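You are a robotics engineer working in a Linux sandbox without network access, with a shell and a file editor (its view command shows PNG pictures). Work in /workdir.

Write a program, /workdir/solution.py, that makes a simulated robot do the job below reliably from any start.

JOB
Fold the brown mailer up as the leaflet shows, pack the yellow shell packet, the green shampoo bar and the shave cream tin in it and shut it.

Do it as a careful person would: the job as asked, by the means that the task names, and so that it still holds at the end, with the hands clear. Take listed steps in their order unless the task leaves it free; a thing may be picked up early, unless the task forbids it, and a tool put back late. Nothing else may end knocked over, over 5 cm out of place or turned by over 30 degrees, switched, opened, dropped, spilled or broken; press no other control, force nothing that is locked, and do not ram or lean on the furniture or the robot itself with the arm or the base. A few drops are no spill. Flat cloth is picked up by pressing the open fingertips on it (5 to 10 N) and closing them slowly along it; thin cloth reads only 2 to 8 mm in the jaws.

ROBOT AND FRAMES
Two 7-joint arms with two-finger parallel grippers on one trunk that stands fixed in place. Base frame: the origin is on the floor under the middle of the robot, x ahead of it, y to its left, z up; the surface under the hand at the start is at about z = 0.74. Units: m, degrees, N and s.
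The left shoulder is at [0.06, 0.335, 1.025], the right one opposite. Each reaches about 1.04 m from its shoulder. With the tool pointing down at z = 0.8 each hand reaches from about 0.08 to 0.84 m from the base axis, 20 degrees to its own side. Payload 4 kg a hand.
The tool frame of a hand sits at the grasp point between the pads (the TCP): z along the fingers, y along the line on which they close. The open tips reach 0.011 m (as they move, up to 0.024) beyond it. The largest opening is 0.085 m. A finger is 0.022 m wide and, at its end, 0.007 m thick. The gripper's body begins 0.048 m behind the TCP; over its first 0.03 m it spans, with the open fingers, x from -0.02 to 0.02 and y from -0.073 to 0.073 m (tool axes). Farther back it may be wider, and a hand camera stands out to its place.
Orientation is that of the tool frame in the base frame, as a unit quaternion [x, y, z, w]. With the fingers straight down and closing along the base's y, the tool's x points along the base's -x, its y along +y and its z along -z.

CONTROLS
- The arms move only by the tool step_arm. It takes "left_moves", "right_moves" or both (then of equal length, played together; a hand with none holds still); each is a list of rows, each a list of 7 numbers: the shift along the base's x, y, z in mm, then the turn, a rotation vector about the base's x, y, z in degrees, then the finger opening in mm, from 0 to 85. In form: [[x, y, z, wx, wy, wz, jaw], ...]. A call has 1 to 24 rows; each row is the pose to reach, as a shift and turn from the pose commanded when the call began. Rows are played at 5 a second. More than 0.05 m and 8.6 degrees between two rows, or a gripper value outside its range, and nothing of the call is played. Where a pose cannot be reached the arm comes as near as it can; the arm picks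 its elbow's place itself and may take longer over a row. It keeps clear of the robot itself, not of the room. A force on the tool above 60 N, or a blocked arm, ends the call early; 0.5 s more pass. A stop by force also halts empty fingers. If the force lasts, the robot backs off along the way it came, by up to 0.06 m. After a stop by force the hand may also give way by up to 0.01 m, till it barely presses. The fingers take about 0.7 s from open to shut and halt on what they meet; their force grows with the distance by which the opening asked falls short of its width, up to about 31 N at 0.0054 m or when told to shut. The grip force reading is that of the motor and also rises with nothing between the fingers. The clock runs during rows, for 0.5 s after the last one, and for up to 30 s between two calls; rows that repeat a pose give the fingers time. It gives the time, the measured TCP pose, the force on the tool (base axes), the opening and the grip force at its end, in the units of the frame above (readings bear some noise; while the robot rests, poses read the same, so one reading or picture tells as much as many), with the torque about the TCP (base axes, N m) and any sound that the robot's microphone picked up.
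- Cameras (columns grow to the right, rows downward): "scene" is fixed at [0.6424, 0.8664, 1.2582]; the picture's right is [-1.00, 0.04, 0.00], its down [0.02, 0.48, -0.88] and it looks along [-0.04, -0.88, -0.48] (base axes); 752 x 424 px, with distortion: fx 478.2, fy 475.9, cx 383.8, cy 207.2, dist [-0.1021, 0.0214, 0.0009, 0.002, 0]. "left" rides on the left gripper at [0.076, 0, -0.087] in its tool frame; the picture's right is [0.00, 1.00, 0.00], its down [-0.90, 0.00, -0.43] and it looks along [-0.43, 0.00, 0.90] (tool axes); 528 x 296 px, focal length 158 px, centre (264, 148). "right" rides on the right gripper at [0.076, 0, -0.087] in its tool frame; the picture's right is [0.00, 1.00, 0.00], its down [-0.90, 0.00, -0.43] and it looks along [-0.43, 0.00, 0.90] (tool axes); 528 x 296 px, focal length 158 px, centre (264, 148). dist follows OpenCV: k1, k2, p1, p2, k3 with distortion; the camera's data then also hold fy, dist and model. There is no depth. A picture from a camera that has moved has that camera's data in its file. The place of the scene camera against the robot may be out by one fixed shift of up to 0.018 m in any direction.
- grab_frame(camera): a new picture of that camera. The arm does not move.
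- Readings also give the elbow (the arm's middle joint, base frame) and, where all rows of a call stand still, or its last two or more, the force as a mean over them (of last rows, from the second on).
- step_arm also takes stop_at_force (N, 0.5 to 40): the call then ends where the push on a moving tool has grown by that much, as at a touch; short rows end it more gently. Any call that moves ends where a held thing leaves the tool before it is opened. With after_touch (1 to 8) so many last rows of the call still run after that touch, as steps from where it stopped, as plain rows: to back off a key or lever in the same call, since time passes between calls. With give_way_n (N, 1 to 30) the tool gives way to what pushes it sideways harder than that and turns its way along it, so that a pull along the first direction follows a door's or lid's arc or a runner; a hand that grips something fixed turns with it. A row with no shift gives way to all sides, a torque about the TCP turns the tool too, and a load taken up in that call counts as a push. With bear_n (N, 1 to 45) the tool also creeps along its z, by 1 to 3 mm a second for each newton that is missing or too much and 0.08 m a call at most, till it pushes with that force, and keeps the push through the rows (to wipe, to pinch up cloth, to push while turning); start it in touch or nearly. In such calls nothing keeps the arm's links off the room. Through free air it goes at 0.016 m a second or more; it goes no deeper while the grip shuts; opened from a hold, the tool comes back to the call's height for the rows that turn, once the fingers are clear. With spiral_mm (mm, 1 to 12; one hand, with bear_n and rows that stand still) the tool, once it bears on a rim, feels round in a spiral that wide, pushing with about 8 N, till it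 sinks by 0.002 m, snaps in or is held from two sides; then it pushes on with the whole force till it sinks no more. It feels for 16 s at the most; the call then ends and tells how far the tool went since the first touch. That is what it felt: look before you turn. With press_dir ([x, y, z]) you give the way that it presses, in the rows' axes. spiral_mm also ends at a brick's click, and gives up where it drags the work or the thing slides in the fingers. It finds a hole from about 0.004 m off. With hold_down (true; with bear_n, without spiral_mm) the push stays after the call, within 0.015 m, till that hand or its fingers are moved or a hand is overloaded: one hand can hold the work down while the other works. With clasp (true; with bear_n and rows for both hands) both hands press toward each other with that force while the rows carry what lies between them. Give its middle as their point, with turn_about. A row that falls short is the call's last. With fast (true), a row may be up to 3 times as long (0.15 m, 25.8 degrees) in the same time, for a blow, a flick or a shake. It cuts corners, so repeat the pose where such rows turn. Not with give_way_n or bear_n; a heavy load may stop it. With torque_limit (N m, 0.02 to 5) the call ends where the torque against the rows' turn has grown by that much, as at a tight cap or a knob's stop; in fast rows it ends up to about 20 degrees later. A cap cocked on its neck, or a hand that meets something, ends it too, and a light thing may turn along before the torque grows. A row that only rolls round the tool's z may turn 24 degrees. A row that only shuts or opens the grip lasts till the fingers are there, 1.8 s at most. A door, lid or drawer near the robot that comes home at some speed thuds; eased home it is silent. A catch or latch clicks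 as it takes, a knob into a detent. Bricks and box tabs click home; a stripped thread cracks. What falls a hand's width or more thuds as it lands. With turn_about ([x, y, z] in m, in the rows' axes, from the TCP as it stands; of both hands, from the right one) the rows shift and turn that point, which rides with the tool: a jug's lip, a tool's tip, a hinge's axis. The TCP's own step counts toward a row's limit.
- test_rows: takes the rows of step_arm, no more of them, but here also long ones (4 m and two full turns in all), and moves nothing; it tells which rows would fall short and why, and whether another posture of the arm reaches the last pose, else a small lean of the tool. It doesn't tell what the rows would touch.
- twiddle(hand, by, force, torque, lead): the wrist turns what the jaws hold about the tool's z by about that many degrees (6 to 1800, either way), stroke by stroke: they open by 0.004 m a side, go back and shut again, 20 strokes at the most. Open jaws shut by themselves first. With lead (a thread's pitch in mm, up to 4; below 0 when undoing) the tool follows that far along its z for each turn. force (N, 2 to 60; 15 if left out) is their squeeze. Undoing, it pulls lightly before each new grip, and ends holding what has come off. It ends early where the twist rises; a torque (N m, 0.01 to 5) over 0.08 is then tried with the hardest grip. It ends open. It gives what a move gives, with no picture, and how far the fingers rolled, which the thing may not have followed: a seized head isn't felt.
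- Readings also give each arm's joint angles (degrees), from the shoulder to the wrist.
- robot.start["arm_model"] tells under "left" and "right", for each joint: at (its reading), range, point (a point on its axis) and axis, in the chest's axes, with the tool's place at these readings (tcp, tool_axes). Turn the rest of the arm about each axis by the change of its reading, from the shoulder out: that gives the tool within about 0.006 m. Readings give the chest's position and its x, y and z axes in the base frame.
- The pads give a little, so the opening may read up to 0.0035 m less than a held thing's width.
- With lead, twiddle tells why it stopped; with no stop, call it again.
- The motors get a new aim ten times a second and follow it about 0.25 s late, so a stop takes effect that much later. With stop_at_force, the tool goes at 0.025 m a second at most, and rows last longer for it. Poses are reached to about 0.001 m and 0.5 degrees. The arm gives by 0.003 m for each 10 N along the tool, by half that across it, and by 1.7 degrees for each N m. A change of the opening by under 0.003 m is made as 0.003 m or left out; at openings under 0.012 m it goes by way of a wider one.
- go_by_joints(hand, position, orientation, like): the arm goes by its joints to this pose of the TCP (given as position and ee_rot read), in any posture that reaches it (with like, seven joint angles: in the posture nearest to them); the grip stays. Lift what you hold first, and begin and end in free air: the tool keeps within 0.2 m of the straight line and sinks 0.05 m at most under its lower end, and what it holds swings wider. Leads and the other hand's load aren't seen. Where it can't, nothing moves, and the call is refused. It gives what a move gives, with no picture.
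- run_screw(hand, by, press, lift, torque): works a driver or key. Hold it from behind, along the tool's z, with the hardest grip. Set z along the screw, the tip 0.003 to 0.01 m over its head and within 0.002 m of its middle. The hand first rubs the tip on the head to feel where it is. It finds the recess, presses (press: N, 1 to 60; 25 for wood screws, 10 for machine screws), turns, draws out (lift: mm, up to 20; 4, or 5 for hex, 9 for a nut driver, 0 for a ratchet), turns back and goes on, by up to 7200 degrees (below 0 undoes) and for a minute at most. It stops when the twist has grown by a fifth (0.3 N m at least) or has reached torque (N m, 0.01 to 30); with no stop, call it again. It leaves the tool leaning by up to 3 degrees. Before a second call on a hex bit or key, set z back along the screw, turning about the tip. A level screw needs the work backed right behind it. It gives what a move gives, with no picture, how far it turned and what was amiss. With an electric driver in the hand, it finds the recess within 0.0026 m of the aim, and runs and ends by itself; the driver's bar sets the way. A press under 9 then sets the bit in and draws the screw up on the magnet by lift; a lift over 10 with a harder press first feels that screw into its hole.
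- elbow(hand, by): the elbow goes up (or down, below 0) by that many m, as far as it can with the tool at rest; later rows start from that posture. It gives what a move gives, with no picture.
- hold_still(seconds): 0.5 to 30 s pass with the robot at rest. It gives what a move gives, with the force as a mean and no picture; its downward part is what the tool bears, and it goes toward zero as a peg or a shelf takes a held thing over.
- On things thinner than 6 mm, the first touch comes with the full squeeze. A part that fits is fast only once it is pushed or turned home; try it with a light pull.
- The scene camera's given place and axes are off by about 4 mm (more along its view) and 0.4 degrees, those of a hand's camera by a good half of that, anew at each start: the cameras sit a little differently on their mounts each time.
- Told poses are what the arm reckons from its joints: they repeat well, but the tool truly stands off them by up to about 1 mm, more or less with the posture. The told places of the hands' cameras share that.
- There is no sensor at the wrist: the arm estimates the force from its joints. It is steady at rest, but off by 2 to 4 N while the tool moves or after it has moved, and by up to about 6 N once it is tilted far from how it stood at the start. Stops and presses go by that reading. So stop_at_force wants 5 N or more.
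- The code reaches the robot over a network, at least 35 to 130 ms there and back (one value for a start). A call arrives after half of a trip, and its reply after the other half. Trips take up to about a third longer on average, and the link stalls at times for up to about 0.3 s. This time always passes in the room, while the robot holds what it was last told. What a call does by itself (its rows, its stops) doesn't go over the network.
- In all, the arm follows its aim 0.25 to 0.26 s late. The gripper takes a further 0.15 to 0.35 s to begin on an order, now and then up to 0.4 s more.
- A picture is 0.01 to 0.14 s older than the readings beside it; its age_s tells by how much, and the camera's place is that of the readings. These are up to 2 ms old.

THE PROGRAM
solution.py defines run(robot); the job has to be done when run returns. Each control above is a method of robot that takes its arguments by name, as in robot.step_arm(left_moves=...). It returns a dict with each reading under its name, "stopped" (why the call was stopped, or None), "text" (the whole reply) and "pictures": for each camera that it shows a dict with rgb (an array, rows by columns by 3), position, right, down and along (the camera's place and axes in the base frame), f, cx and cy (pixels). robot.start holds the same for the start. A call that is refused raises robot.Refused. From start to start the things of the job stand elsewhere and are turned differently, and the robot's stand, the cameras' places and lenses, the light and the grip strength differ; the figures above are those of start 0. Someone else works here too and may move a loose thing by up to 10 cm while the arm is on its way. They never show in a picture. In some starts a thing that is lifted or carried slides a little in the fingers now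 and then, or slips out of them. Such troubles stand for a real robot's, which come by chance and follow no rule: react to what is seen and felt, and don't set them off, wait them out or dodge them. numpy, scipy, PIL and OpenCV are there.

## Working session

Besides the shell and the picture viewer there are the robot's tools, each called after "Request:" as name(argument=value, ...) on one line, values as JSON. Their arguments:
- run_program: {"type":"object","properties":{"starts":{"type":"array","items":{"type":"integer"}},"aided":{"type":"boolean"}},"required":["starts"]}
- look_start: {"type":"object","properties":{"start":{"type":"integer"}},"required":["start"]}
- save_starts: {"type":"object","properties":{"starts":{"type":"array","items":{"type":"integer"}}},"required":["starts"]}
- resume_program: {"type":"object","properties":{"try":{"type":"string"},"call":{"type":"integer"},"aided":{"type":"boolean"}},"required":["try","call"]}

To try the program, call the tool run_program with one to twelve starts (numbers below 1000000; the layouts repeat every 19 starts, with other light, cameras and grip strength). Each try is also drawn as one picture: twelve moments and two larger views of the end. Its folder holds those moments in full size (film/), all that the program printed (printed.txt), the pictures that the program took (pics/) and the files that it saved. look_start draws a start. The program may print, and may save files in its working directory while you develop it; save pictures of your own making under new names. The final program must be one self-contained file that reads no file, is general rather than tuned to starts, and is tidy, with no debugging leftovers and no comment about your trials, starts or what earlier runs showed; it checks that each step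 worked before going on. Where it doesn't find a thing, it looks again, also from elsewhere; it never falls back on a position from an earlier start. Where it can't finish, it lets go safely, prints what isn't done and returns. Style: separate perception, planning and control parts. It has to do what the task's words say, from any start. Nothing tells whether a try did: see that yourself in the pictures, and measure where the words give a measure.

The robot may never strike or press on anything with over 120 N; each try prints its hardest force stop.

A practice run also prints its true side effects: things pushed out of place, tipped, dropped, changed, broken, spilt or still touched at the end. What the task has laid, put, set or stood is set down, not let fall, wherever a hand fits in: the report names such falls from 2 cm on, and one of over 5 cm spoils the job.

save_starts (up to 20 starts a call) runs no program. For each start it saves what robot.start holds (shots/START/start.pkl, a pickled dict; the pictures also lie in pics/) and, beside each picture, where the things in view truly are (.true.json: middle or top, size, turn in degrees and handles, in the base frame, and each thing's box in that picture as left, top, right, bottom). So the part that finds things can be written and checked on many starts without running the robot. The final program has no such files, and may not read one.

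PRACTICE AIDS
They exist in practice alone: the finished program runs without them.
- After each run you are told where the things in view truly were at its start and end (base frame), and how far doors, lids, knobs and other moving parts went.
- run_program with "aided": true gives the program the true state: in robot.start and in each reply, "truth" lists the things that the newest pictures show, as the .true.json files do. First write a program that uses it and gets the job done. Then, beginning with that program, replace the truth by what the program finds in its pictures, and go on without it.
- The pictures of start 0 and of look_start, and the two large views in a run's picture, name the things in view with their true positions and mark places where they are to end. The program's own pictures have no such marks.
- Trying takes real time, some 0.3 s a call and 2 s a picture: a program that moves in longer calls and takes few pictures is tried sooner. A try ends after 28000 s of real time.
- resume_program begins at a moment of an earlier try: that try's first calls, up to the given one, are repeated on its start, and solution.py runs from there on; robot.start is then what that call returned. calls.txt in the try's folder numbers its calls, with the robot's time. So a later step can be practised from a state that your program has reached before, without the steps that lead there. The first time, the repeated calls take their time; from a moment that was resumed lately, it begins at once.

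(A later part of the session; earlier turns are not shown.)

View /workdir/tmp/m0.png

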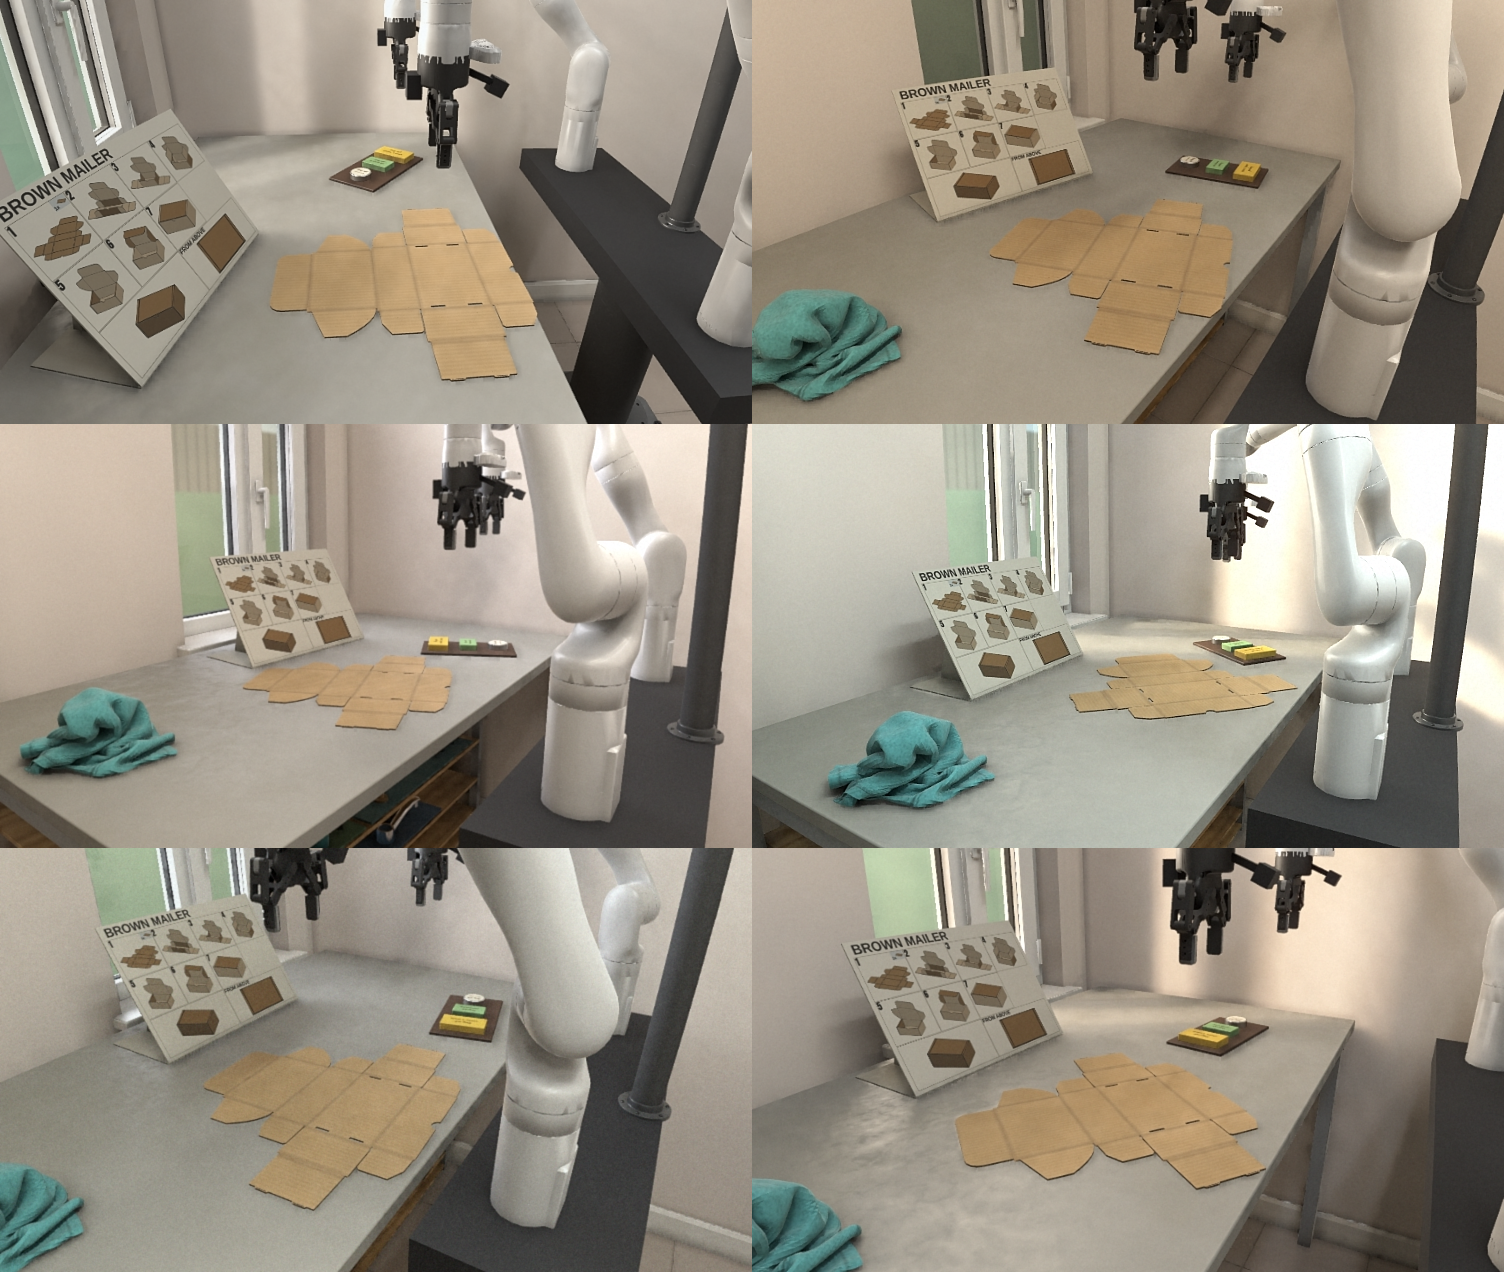

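View /workdir/tmp/m6.png

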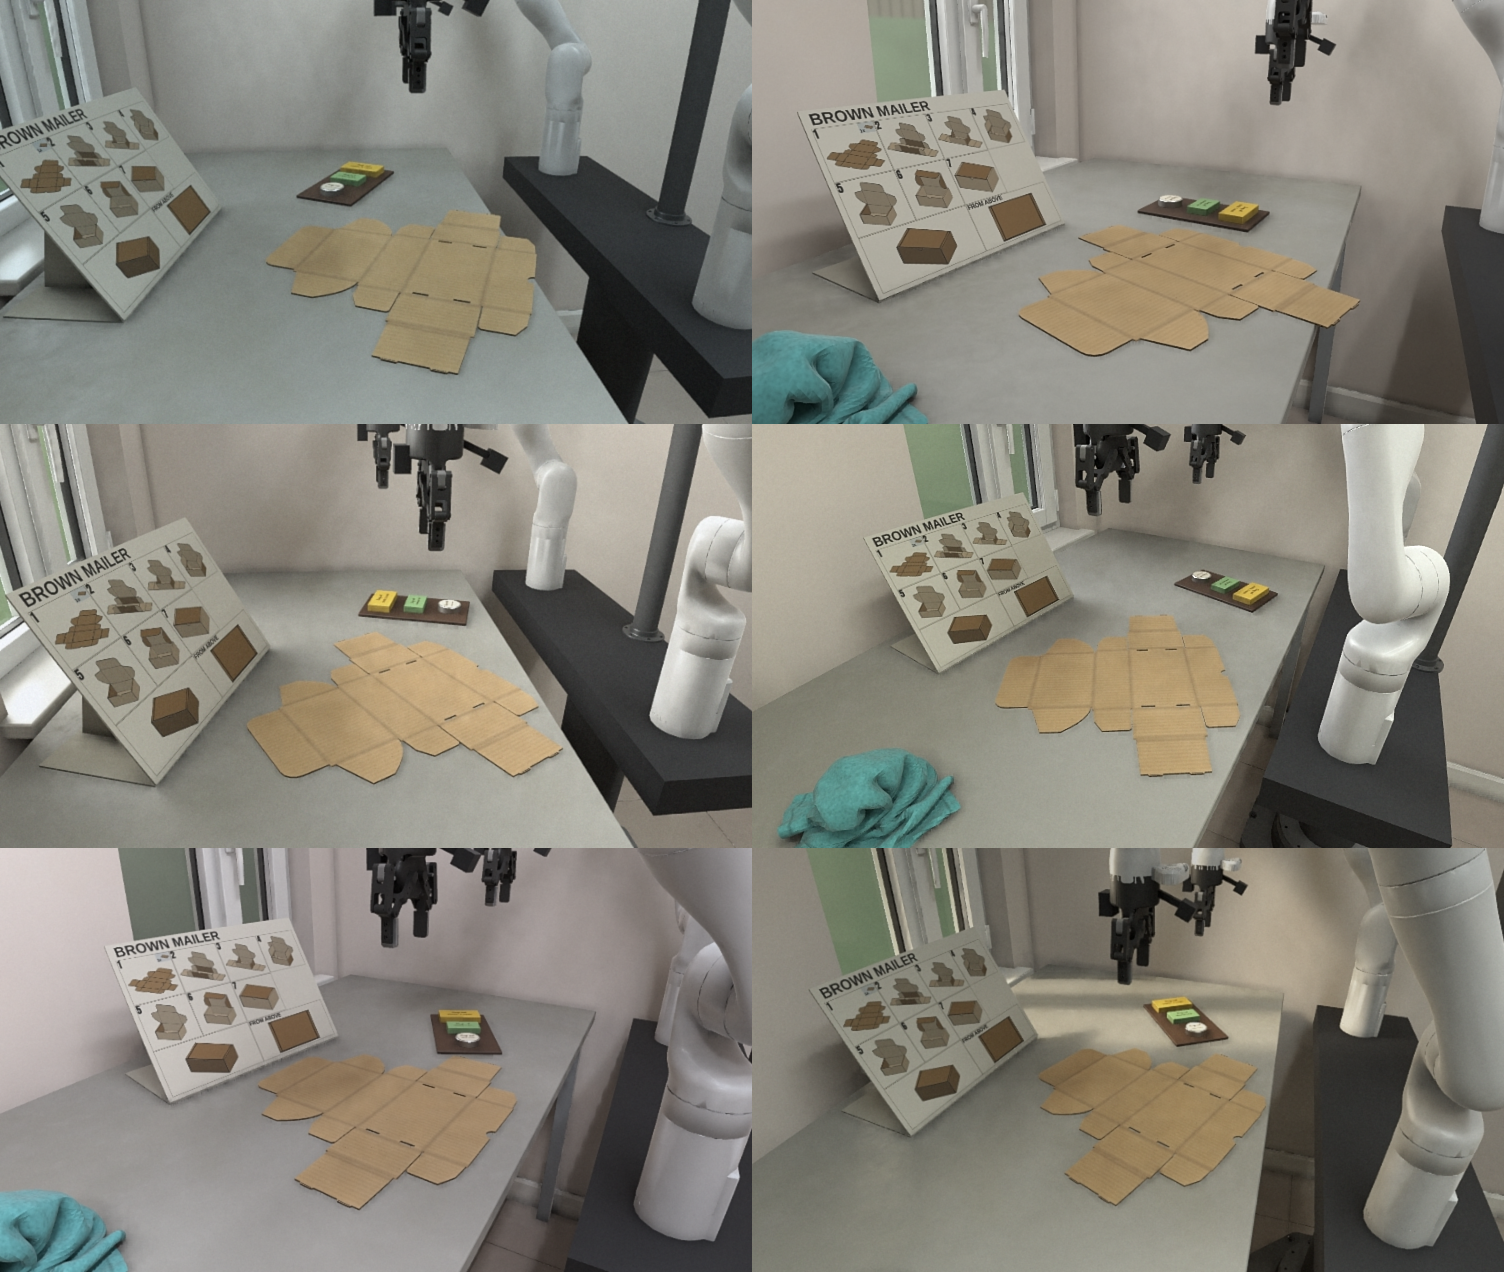

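View /workdir/tmp/m12.png

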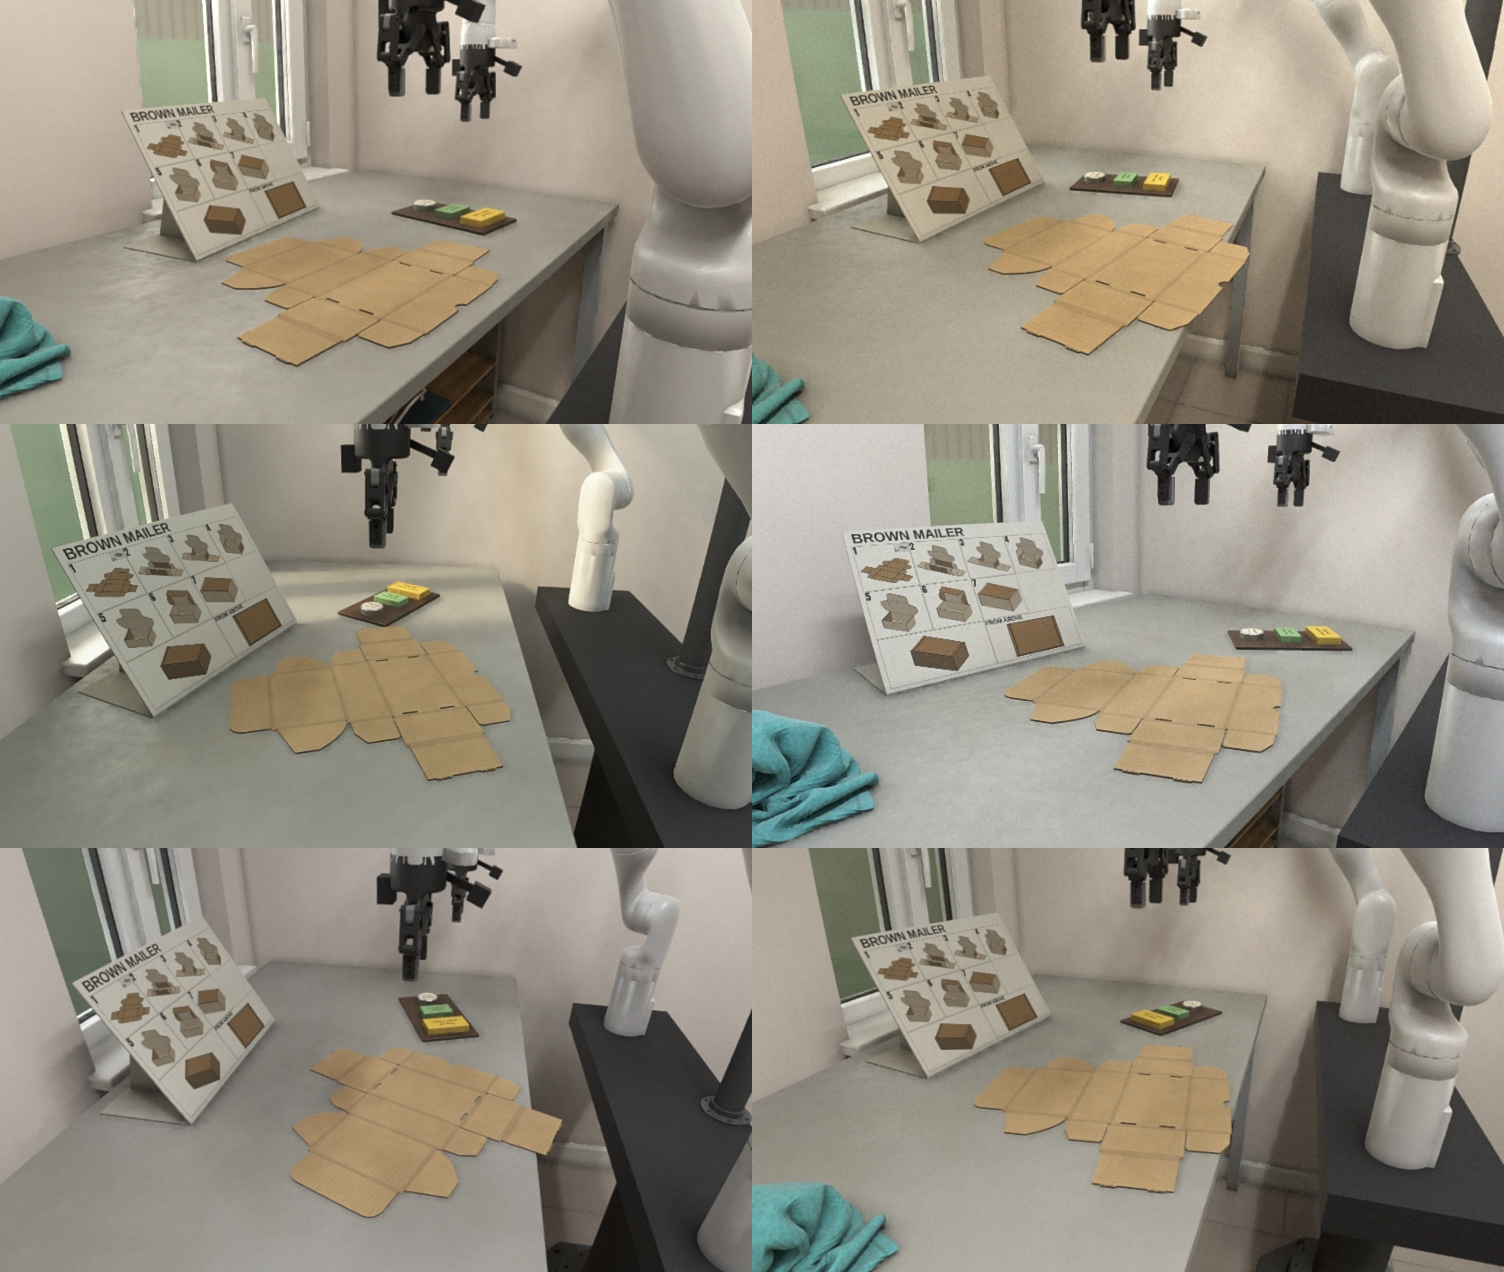

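```bash
cd /workdir; mkdir -p dev; cat > dev/geo.py <<'EOF'
import numpy as np, cv2, json, pickle
def cam_K(p):
    return np.array([[p['f'],0,p['cx']],[0,p.get('fy',p['f']),p['cy']],[0,0,1.]]), np.array(p.get('dist',[0,0,0,0,0]),float)
def cam_R(p):
    return np.array([p['right'],p['down'],p['along']],float)
def project(p,P):
    P=np.asarray(P,float); sh=P.shape[:-1]
    c=(P.reshape(-1,3)-np.asarray(p['position']))@cam_R(p).T
    K,d=cam_K(p)
    x=c[:,0]/c[:,2]; y=c[:,1]/c[:,2]; r2=x*x+y*y
    k=1+d[0]*r2+d[1]*r2**2+d[4]*r2**3
    xd=x*k+2*d[2]*x*y+d[3]*(r2+2*x*x); yd=y*k+d[2]*(r2+2*y*y)+2*d[3]*x*y
    uv=np.stack([K[0,0]*xd+K[0,2],K[1,1]*yd+K[1,2]],-1)
    uv[c[:,2]<=0.01]=-1e4
    return uv.reshape(*sh,2)
def ray(p,uv):
    K,d=cam_K(p)
    n=cv2.undistortPoints(np.asarray(uv,float).reshape(-1,1,2),K,d).reshape(-1,2)
    return np.c_[n,np.ones(len(n))]@cam_R(p)
def onz(p,uv,z):
    r=ray(p,uv); o=np.asarray(p['position'])
    return o+r*((z-o[2])/r[:,2])[:,None]
def load(path):
    from PIL import Image
    p=json.load(open(path+'.json')); p['rgb']=np.array(Image.open(path+'.png').convert('RGB')); return p
EOF
python3 -c "
import sys; sys.path.insert(0,'dev')
from geo import *
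p=load('shots/0/pics/000_scene')
print(onz(p,[[140,385],[258,235],[32,366],[585,424],[455,147]],0.74))
p=load('shots/15/pics/000_scene')
print(onz(p,[[886-752,693-424],[1085-752,648-424],[1413-752,632-424],[1210-752,423]],0.74))
p=load('shots/7/pics/000_scene')
print(onz(p,[[880-752,300],[1065-752,225],[1360-752,188],[1285-752,423]],0.74))
p=load('shots/16/pics/000_scene')
print(onz(p,[[190,1122-848],[272,1015-848],[517,980-848],[550,423]],0.74))
for i in [0,7,15,16]:
  for c in ['left','right']:
    print(i,c,[x['name'] for x in json.load(open(f'shots/{i}/pics/000_{c}.true.json'))['things']])
"
```

```text
[[ 0.95932349  0.41612111  0.74      ]
 [ 0.86490082  0.02695355  0.74      ]
 [ 1.13830146  0.38235595  0.74      ]
 [ 0.37359969  0.50018229  0.74      ]
 [ 0.37446073 -0.44481833  0.74      ]]
[[ 0.8673739   0.55107023  0.74      ]
 [ 0.7803935   0.148504    0.74      ]
 [ 0.24001836 -0.43740072  0.74      ]
 [ 0.23805822  0.5566273   0.74      ]]
[[ 0.93861017  0.44906669  0.74      ]
 [ 0.88649401  0.02615791  0.74      ]
 [ 0.35167232 -0.5867284   0.74      ]
 [ 0.34773467  0.45894749  0.74      ]]
[[ 0.90376823  0.22820262  0.74      ]
 [ 0.93283135 -0.21978941  0.74      ]
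 [ 0.29017813 -0.60274117  0.74      ]
 [ 0.29710998  0.41151321  0.74      ]]
0 left ['brown mailer', 'yellow shell packet', 'brown mailer inside', 'green shampoo bar', 'shave cream tin', 'brown goods board', 'brown mailer back wall', 'brown mailer front wall', 'brown mailer left outer wall', 'brown mailer left back ear', 'brown mailer right outer wall', 'brown mailer right back ear', 'brown mailer lid', 'brown mailer left front ear', 'brown mailer left wall top', 'brown mailer right front ear']
0 right ['brown mailer', 'yellow shell packet', 'brown mailer inside', 'green shampoo bar', 'shave cream tin', 'brown goods board', 'brown mailer back wall', 'brown mailer front wall', 'brown mailer left outer wall', 'brown mailer left back ear', 'brown mailer right outer wall', 'brown mailer right back ear', 'brown mailer lid', 'brown mailer left front ear', 'brown mailer left wall top', 'brown mailer right front ear']
7 left ['brown mailer', 'yellow shell packet', 'brown mailer inside', 'green shampoo bar', 'shave cream tin', 'brown goods board', 'brown mailer left outer wall', 'brown mailer front wall', 'brown mailer left front ear', 'brown mailer left wall top', 'brown mailer right front ear', 'brown mailer left inner wall', 'brown mailer left back ear', 'brown mailer back wall', 'brown mailer left lid wing', 'brown mailer right outer wall']
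7 right ['brown mailer', 'yellow shell packet', 'brown mailer inside', 'green shampoo bar', 'shave cream tin', 'brown goods board', 'brown mailer left outer wall', 'brown mailer front wall', 'brown mailer left front ear', 'brown mailer left wall top', 'brown mailer right front ear', 'brown mailer left inner wall', 'brown mailer left back ear', 'brown mailer back wall', 'brown mailer left lid wing', 'brown mailer right outer wall']
15 left ['brown mailer', 'yellow shell packet', 'brown mailer inside', 'green shampoo bar', 'shave cream tin', 'brown goods board', 'brown mailer back wall', 'brown mailer left outer wall', 'brown mailer left back ear', 'brown mailer front wall', 'brown mailer left wall top', 'brown mailer left front ear', 'brown mailer left inner wall', 'brown mailer lid', 'brown mailer right outer wall', 'brown mailer right back ear']
15 right ['brown mailer', 'yellow shell packet', 'brown mailer inside', 'green shampoo bar', 'shave cream tin', 'brown goods board', 'brown mailer back wall', 'brown mailer left outer wall', 'brown mailer left back ear', 'brown mailer front wall', 'brown mailer left wall top', 'brown mailer left front ear', 'brown mailer left inner wall', 'brown mailer lid', 'brown mailer right outer wall', 'brown mailer right back ear']
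16 left ['brown mailer', 'yellow shell packet', 'brown mailer inside', 'green shampoo bar', 'shave cream tin', 'brown goods board', 'brown mailer back wall', 'brown mailer lid', 'brown mailer left back ear', 'brown mailer left lid wing', 'brown mailer right back ear', 'brown mailer left outer wall', 'brown mailer right lid wing', 'brown mailer right outer wall', 'brown mailer left wall top', 'brown mailer tuck flap']
16 right ['brown mailer', 'yellow shell packet', 'brown mailer inside', 'green shampoo bar', 'shave cream tin', 'brown goods board', 'brown mailer back wall', 'brown mailer lid', 'brown mailer left back ear', 'brown mailer left lid wing', 'brown mailer right back ear', 'brown mailer left outer wall', 'brown mailer right lid wing', 'brown mailer right outer wall', 'brown mailer left wall top', 'brown mailer tuck flap']
```

```bash
cd /workdir; python3 -c "
import json,numpy as np,collections
D=collections.defaultdict(list)
for i in range(19):
    t=json.load(open(f'shots/{i}/pics/000_scene.true.json'))['things']
    m=t[0]; c=np.array(m['centre']); 
    a=np.radians(m['yaw'])
    R=np.array([[np.cos(a),-np.sin(a),0],[np.sin(a),np.cos(a),0],[0,0,1]])
    for x in t:
        if 'moves' in x:
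            D[x['name']].append(np.r_[(np.array(x['pivot'])-c)@R,(np.array(x['centre'])-c)@R,np.array(x['axis'])@R,x['shut_open'],(np.array(x.get('handles',[c])[0])-c)@R])
np.set_printoptions(precision=4,suppress=True,linewidth=200)
for k,v in D.items(): print(f'{k:35s}',len(v),np.mean(v,0))
"
cat > solution.py <<'EOF'
import numpy as np, time
from scipy.spatial.transform import Rotation as Rot
def run(robot):
    st=robot.start
    print([m for m in dir(robot) if not m.startswith('__')])
    cur={h:(np.array(st[h+'_position']),Rot.from_quat(st[h+'_ee_rot'])) for h in ('left','right')}
    def go(h,p,R,jaw=85):
        p0,R0=cur[h]; d=(np.array(p)-p0)*1000; w=(R*R0.inv()).as_rotvec(degrees=True)
        n=int(max(1,np.ceil(np.linalg.norm(d)/40),np.ceil(np.linalg.norm(w)/8)))
        rows=[[*(d*(i+1)/n),*(w*(i+1)/n),jaw] for i in range(n)]
        t=time.time()
        r=robot.step_arm(**{h+'_moves':rows})
        print(r['text'], list(r['pictures'].keys()), time.time()-t)
        cur[h]=(np.array(p),R)
        return r
    down=Rot.from_quat([0,1,0,0])
    def tilt(a,yaw=0): return Rot.from_euler('z',yaw,degrees=True)*Rot.from_euler('y',-a,degrees=True)*down
    go('left',[0.80,0.22,0.98],tilt(20,-13)); robot.grab_frame(camera='left')
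    go('left',[0.85,0.30,0.95],tilt(20,-13)); robot.grab_frame(camera='left')
    go('left',[0.82,0.14,0.95],tilt(20,-13)); robot.grab_frame(camera='left')
    go('left',[0.82,0.22,0.88],tilt(20,-13)); robot.grab_frame(camera='left')
    for x,y in [(0.72,0.16),(0.72,0.28),(0.6,0.28),(0.5,0.36),(0.42,0.28),(0.42,0.16),(0.52,0.16)]:
        go('left',[x+0.02,y,0.80],tilt(-25)); robot.grab_frame(camera='left')
    go('left',[0.55,0.16,0.95],tilt(-25)); robot.grab_frame(camera='left')
    robot.grab_frame(camera='scene')
EOF
```

```text
brown mailer back wall              19 [ 0.0001  0.0591  0.     -0.0001  0.0947  0.      1.0001  0.0004  0.     90.      0.      0.      0.      0.    ]
brown mailer front wall             16 [ 0.0001 -0.0589  0.      0.     -0.0943  0.     -0.9994  0.0011  0.     90.      0.      0.      0.      0.    ]
brown mailer left outer wall        19 [-0.0984  0.0001  0.     -0.1338  0.0001  0.     -0.0004  1.0001  0.     90.      0.      0.      0.      0.    ]
brown mailer left back ear          18 [-0.0949  0.0954  0.     -0.1213  0.0932  0.     -0.0004  1.0002  0.     90.      0.     -0.1418  0.0893  0.    ]
brown mailer right outer wall       15 [ 0.0983  0.0002  0.      0.1339  0.0002  0.      0.0008 -1.0003  0.     90.      0.      0.      0.      0.    ]
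brown mailer right back ear         16 [ 0.095   0.0952  0.      0.1212  0.0932  0.      0.0003 -1.0001  0.     90.      0.      0.1421  0.0894  0.    ]
brown mailer lid                    14 [ 0.0001  0.1299  0.      0.0001  0.1875  0.      1.0001 -0.      0.     90.      0.      0.      0.      0.    ]
brown mailer left front ear         12 [-0.0949 -0.0952  0.     -0.1214 -0.0931  0.      0.0007  1.0001  0.     90.      0.     -0.1419 -0.0892  0.    ]
brown mailer left wall top          13 [-0.1693 -0.0001  0.     -0.1727 -0.0001  0.     -0.0007  1.      0.     90.      0.      0.      0.      0.    ]
brown mailer right front ear        8 [ 0.0948 -0.0949  0.      0.1212 -0.093   0.      0.0004 -0.9995  0.     90.      0.      0.1419 -0.089   0.    ]
brown mailer right wall top         7 [ 0.1691  0.0003  0.      0.1725  0.0002  0.     -0.0003 -1.0001  0.     90.      0.      0.      0.      0.    ]
brown mailer right inner wall       6 [ 0.1761  0.0002  0.      0.2111  0.0003  0.      0.0003 -1.0002  0.     90.      0.      0.2382  0.0002  0.    ]
brown mailer left inner wall        9 [-0.1762  0.0002  0.     -0.2107  0.0001  0.      0.0012  0.9996  0.     90.      0.     -0.2386  0.0002  0.    ]
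brown mailer right lid wing         6 [ 0.0866  0.1862  0.      0.1131  0.1879  0.      0.003  -1.001   0.     90.      0.      0.1408  0.1992  0.    ]
brown mailer left lid wing          11 [-0.0871  0.1857  0.     -0.1135  0.1875  0.     -0.0014  1.0002  0.     90.      0.     -0.1411  0.1986  0.    ]
brown mailer tuck flap              2 [-0.0014  0.2446  0.     -0.002   0.2767  0.      1.0031  0.0101  0.     90.      0.     -0.0021  0.3011  0.    ]
```

Request:
run_program(starts=[0], aided=true)

```text
start 0: the program ran to its end; ended at 22 s after 25 calls; force stops 0; side effects: none; picture: runs/002_start0/film.png
truly, at the start (base frame, m): brown mailer middle [0.491, 0.156, 0.741], turned -88.0 degrees; yellow shell packet middle [0.552, -0.39, 0.756], turned 145.0 degrees; brown mailer inside top [0.495, 0.156, 0.743], turned -88.0 degrees; green shampoo bar middle [0.599, -0.325, 0.756], turned 145.0 degrees; shave cream tin middle [0.645, -0.26, 0.756], turned 145.0 degrees; brown goods board middle [0.599, -0.325, 0.744], turned 145.0 degrees; brown mailer back wall middle [0.585, 0.159, 0.741], turned to -0.0 degrees (shut 90.0, open 0.0); brown mailer front wall middle [0.396, 0.152, 0.741], turned to 0.0 degrees (shut 90.0, open 0.0); brown mailer left outer wall middle [0.485, 0.289, 0.741], turned to -0.0 degrees (shut 90.0, open 0.0); brown mailer left back ear middle [0.579, 0.28, 0.741], turned to 0.0 degrees (shut 90.0, open 0.0); brown mailer right outer wall middle [0.496, 0.022, 0.741], turned to -0.0 degrees (shut 90.0, open 0.0); brown mailer right back ear middle [0.588, 0.038, 0.741], turned to 0.0 degrees (shut 90.0, open 0.0); brown mailer lid middle [0.678, 0.163, 0.741], turned to -0.0 degrees (shut 90.0, open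 0.0); brown mailer left front ear middle [0.393, 0.273, 0.741], turned to -0.0 degrees (shut 90.0, open 0.0); brown mailer left wall top middle [0.484, 0.328, 0.741], turned to 0.0 degrees (shut 90.0, open 0.0); brown mailer right front ear middle [0.402, 0.031, 0.741], turned to -0.0 degrees (shut 90.0, open 0.0)
truly, at the end (base frame, m): brown mailer middle [0.491, 0.156, 0.741], turned -88.0 degrees; yellow shell packet middle [0.552, -0.39, 0.756], turned 145.0 degrees; brown mailer inside top [0.495, 0.156, 0.743], turned -88.0 degrees; green shampoo bar middle [0.599, -0.325, 0.756], turned 145.0 degrees; shave cream tin middle [0.645, -0.26, 0.756], turned 145.0 degrees; brown goods board middle [0.599, -0.325, 0.744], turned 145.0 degrees; brown mailer back wall middle [0.585, 0.159, 0.741], turned to -0.0 degrees (shut 90.0, open 0.0); brown mailer lid middle [0.678, 0.163, 0.741], turned to -0.0 degrees (shut 90.0, open 0.0); brown mailer left back ear middle [0.579, 0.28, 0.741], turned to 0.0 degrees (shut 90.0, open 0.0); brown mailer left lid wing middle [0.674, 0.276, 0.741], turned to 0.0 degrees (shut 90.0, open 0.0); brown mailer left outer wall middle [0.485, 0.289, 0.741], turned to -0.0 degrees (shut 90.0, open 0.0); brown mailer right back ear middle [0.588, 0.038, 0.741], turned to 0.0 degrees (shut 90.0, open 0.0); brown mailer right lid wing middle [0.682, 0.049, 0.741], turned to 0.0 degrees (shut 90.0, open 0.0); brown mailer tuck flap middle [0.767, 0.166, 0.741], turned to -0.0 degrees (shut 90.0, open 0.0); brown mailer left wall top middle [0.484, 0.328, 0.741], turned to 0.0 degrees (shut 90.0, open 0.0); brown mailer right outer wall middle [0.496, 0.022, 0.741], turned to -0.0 degrees (shut 90.0, open 0.0)
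truly, parts that move: brown mailer back wall turns from 90 (shut) to 0 (open) degrees: -0 at the start, -0 to -0 on the way, -0 at the end; brown mailer front wall turns from 90 (shut) to 0 (open) degrees: 0 at the start, 0 to 0 on the way, 0 at the end; brown mailer left outer wall turns from 90 (shut) to 0 (open) degrees: -0 at the start, -0 to -0 on the way, -0 at the end; brown mailer left back ear turns from 90 (shut) to 0 (open) degrees: 0 at the start, 0 to 0 on the way, 0 at the end; brown mailer right outer wall turns from 90 (shut) to 0 (open) degrees: -0 at the start, -0 to -0 on the way, -0 at the end; brown mailer right back ear turns from 90 (shut) to 0 (open) degrees: 0 at the start, 0 to 0 on the way, 0 at the end; brown mailer lid turns from 90 (shut) to 0 (open) degrees: -0 at the start, -0 to -0 on the way, -0 at the end; brown mailer left front ear turns from 90 (shut) to 0 (open) degrees: -0 at the start, -0 to -0 on the way, -0 at the end
135
time_s: 18.4
left_position: [0.4841, 0.1899, 0.8516]
left_ee_rot: [0.068, 0.997, -0.011, 0.025]
left_wrist_force: [-1.5, -0.5, -1.1]
left_wrist_torque: [0.12, -0.15, -0.18]
left_gripper_width: 0.0851
left_finger_force: 0.1
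left_joint angles: [-24.1, 76.9, -98.9, 104.4, 77.6, 93.2, 105.9]
left_elbow: [0.4278, 0.5079, 1.1261]
right_position: [0.5453, -0.3091, 0.9874]
right_ee_rot: [-0.001, 1.0, -0.001, 0.001]
right_wrist_force: [-0.7, 0.4, 0.5]
right_wrist_torque: [-0.13, -0.09, -0.03]
right_gripper_width: 0.0851
right_finger_force: 0.1
right_joint angles: [-30.7, 39.6, -60.9, 81.2, 34.6, 79.1, 149.2]
right_elbow: [0.2819, -0.4718, 1.353]
left joints allow a turn about the tool's z of: [70.0, -360.0]
chest position: [0.0, -0.0001, 1.0249]
chest axes: [[1.0, 0.0, 0.0], [0.0, 1.0, 0.0], [0.0, 0.0, 1.0]] [] 1.8545174598693848
time_s: 19.7
left_position: [0.5839, 0.1902, 0.851]
left_ee_rot: [0.068, 0.997, -0.012, 0.022]
left_wrist_force: [-0.7, -0.3, -2.5]
left_wrist_torque: [0.08, 0.01, 0.03]
left_gripper_width: 0.0851
left_finger_force: 0.0
left_joint angles: [-19.9, 78.9, -96.6, 84.0, 81.1, 95.2, 122.6]
left_elbow: [0.4431, 0.4819, 1.112]
right_position: [0.5453, -0.3092, 0.9874]
right_ee_rot: [-0.001, 1.0, -0.001, 0.001]
right_wrist_force: [-0.5, 0.6, 0.4]
right_wrist_torque: [-0.17, -0.09, 0.05]
right_gripper_width: 0.0851
right_finger_force: 0.1
right_joint angles: [-30.7, 39.5, -60.9, 81.3, 34.7, 79.1, 149.2]
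right_elbow: [0.2819, -0.4718, 1.353]
left joints allow a turn about the tool's z of: [50.0, -360.0]
chest position: [0.0, -0.0001, 1.0249]
chest axes: [[1.0, 0.0, -0.0001], [0.0, 1.0, 0.0], [0.0001, 0.0, 1.0]] [] 1.1006903648376465
time_s: 21.3
left_position: [0.5932, 0.19, 1.0014]
left_ee_rot: [0.068, 0.997, -0.011, 0.025]
left_wrist_force: [-0.5, -0.4, 0.0]
left_wrist_torque: [-0.02, -0.15, -0.04]
left_gripper_width: 0.0851
left_finger_force: 0.0
left_joint angles: [-17.0, 62.5, -95.9, 68.2, 67.5, 102.0, 132.3]
left_elbow: [0.4111, 0.4501, 1.224]
right_position: [0.5452, -0.3092, 0.9874]
right_ee_rot: [-0.001, 1.0, -0.001, 0.001]
right_wrist_force: [-0.7, 0.3, 0.5]
right_wrist_torque: [-0.01, -0.13, 0.08]
right_gripper_width: 0.0851
right_finger_force: 0.0
right_joint angles: [-30.7, 39.6, -60.9, 81.2, 34.6, 79.1, 149.2]
right_elbow: [0.2819, -0.4718, 1.353]
left joints allow a turn about the tool's z of: [40.0, -340.0]
chest position: [0.0, -0.0001, 1.0249]
chest axes: [[1.0, 0.0, 0.0], [0.0, 1.0, 0.0], [0.0, 0.0, 1.0]] [] 1.3897206783294678
```

```bash
cd /workdir; ls -R runs/002_start0 | head -80; cat runs/002_start0/calls.txt | cut -c1-250; grep -v -E "^(right|chest|left_(elbow|joint|wrist|gr|fing))" runs/002_start0/printed.txt | head -80
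```

```text
runs/002_start0:
calls.txt
film
film.png
pics
printed.txt
solution.py

runs/002_start0/film:
00_0s.png
01_5s.png
02_5s.png
03_11s.png
04_11s.png
05_16s.png
06_16s.png
07_21s.png
08_21s.png
09_21s.png
10_21s.png
11_22s.png

runs/002_start0/pics:
000_left.json
000_left.png
000_right.json
000_right.png
000_scene.json
000_scene.png
002_left.json
002_left.png
005_left.json
005_left.png
007_left.json
007_left.png
009_left.json
009_left.png
011_left.json
011_left.png
014_left.json
014_left.png
016_left.json
016_left.png
018_left.json
018_left.png
020_left.json
020_left.png
023_left.json
023_left.png
025_left.json
025_left.png
027_left.json
027_left.png
029_scene.json
029_scene.png
1 2.2 s step_arm
2 2.4 s grab_frame
3 5.2 s step_arm
4 5.3 s grab_frame
5 6.9 s step_arm
6 7.0 s grab_frame
7 8.3 s step_arm
8 8.3 s grab_frame
9 9.8 s step_arm
10 9.9 s grab_frame
11 11.2 s step_arm
12 11.3 s grab_frame
13 13.6 s step_arm
14 13.6 s grab_frame
15 15.0 s step_arm
16 15.1 s grab_frame
17 16.2 s step_arm
18 16.3 s grab_frame
19 18.4 s step_arm
20 18.5 s grab_frame
21 19.7 s step_arm
22 19.8 s grab_frame
23 21.3 s step_arm
24 21.4 s grab_frame
25 21.5 s grab_frame
['Refused', '_answer', '_n', 'start']
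time_s: 2.2
left_position: [0.7998, 0.219, 0.9801]
left_ee_rot: [0.113, 0.979, -0.021, 0.169]
left joints allow a turn about the tool's z of: [0.0, -360.0]
time_s: 5.2
left_position: [0.8451, 0.2934, 0.9519]
left_ee_rot: [0.11, 0.978, -0.019, 0.175]
left hand out of reach, approached as far as the arm can: row 3 (row 3: joint 7 at its end (1 is at the shoulder); short by 0.009 m and 0.0 degrees)
left joints allow a turn about the tool's z of: [0.0, -350.0]
time_s: 6.9
left_position: [0.8149, 0.1339, 0.9519]
left_ee_rot: [0.109, 0.978, -0.018, 0.175]
left joints allow a turn about the tool's z of: [10.0, -330.0]
time_s: 8.3
left_position: [0.8147, 0.2126, 0.8824]
left_ee_rot: [0.111, 0.978, -0.02, 0.175]
left joints allow a turn about the tool's z of: [10.0, -330.0]
time_s: 9.8
left_position: [0.7837, 0.19, 0.8509]
left_ee_rot: [0.068, 0.997, -0.012, 0.025]
left hand out of reach, approached as far as the arm can: row 3 (row 3: the arm is stretched; short by 0.015 m and 5.0 degrees)
left joints allow a turn about the tool's z of: [0.0, -350.0]
time_s: 11.2
left_position: [0.784, 0.309, 0.8512]
left_ee_rot: [0.069, 0.997, -0.013, 0.025]
left joints allow a turn about the tool's z of: [0.0, -350.0]
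time_s: 13.6
left_position: [0.6645, 0.3093, 0.8514]
left_ee_rot: [0.068, 0.997, -0.011, 0.025]
left joints allow a turn about the tool's z of: [30.0, -320.0]
time_s: 15.0
left_position: [0.5633, 0.3892, 0.8515]
left_ee_rot: [0.068, 0.997, -0.012, 0.027]
left joints allow a turn about the tool's z of: [30.0, -360.0]
time_s: 16.2
left_position: [0.4836, 0.3091, 0.8511]
left_ee_rot: [0.068, 0.997, -0.01, 0.026]
left joints allow a turn about the tool's z of: [60.0, -360.0]
time_s: 18.4
left_position: [0.4841, 0.1899, 0.8516]
left_ee_rot: [0.068, 0.997, -0.011, 0.025]
left joints allow a turn about the tool's z of: [70.0, -360.0]
time_s: 19.7
left_position: [0.5839, 0.1902, 0.851]
left_ee_rot: [0.068, 0.997, -0.012, 0.022]
left joints allow a turn about the tool's z of: [50.0, -360.0]
time_s: 21.3
left_position: [0.5932, 0.19, 1.0014]
left_ee_rot: [0.068, 0.997, -0.011, 0.025]
left joints allow a turn about the tool's z of: [40.0, -340.0]
```

View /workdir/runs/002_start0/film.png

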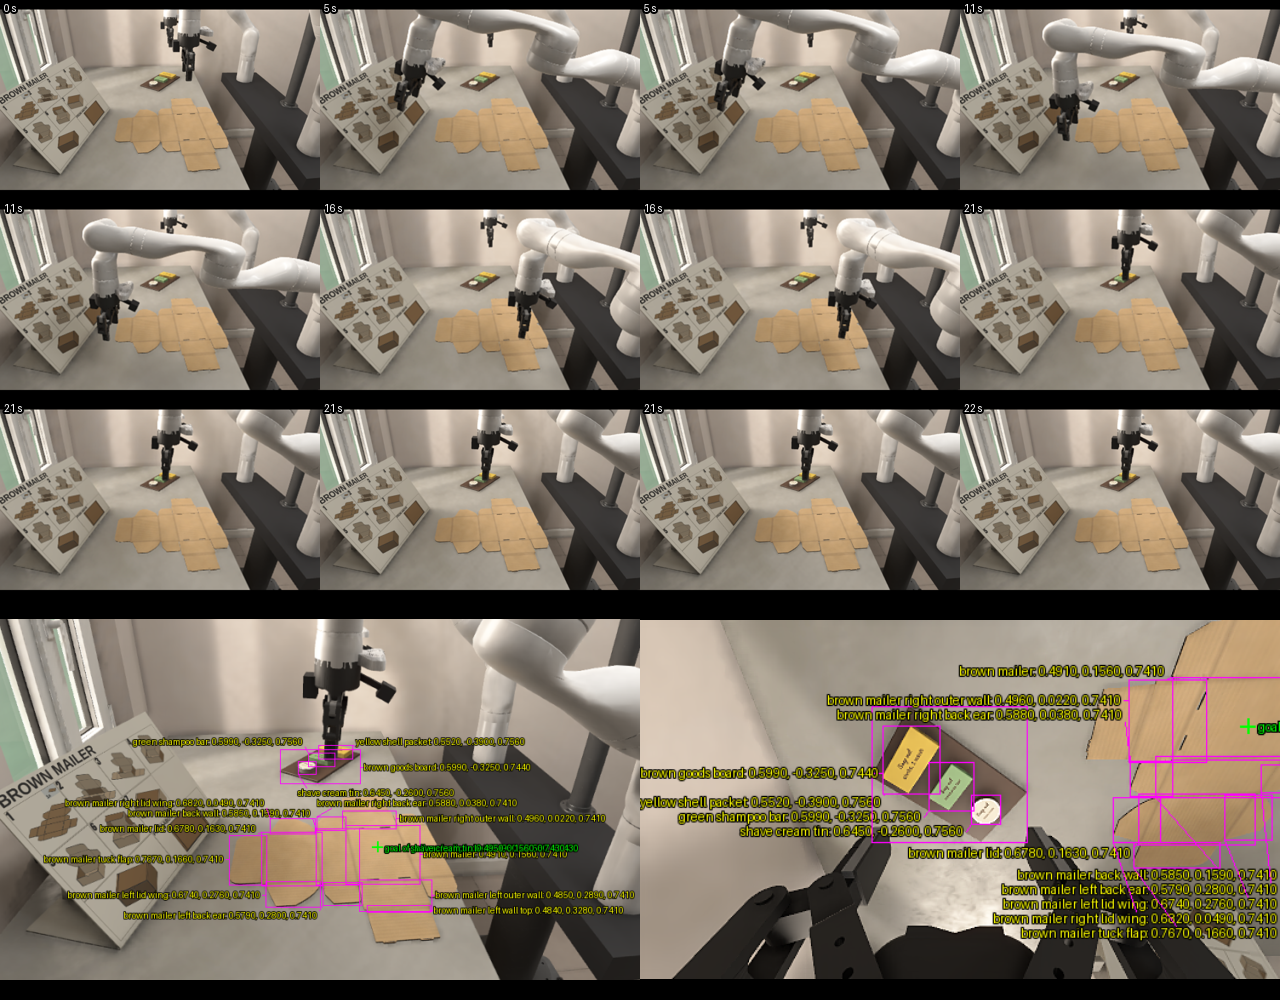

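```bash
cd /workdir; cat > dev/mont.py <<'EOF'
import sys
from PIL import Image, ImageDraw
def mont(paths,out,cols=2,scale=1.0,rot=False):
    ims=[]
    for p in paths:
        im=Image.open(p).convert('RGB')
        if rot and im.size[0]==528: im=im.rotate(180)
        im=im.resize((int(im.size[0]*scale),int(im.size[1]*scale)),Image.LANCZOS)
        ImageDraw.Draw(im).text((3,3),p.split('/')[-1],fill=(255,255,0)); ims.append(im)
    w=max(i.size[0] for i in ims); h=max(i.size[1] for i in ims)
    W=Image.new('RGB',(w*cols,h*((len(ims)+cols-1)//cols)))
    for j,im in enumerate(ims): W.paste(im,((j%cols)*w,(j//cols)*h))
    W.save(out)
if __name__=='__main__':
    mont(sys.argv[5:],sys.argv[1],int(sys.argv[2]),float(sys.argv[3]),sys.argv[4]=='1')
EOF
P=runs/002_start0/pics; python3 dev/mont.py tmp/a.png 2 1.8 1 $P/00{2,5,7,9}_left.png; python3 dev/mont.py tmp/b.png 2 1.4 1 $P/0{11,14,16,18,20,23,25,27}_left.png
```

```text
(no output)
```

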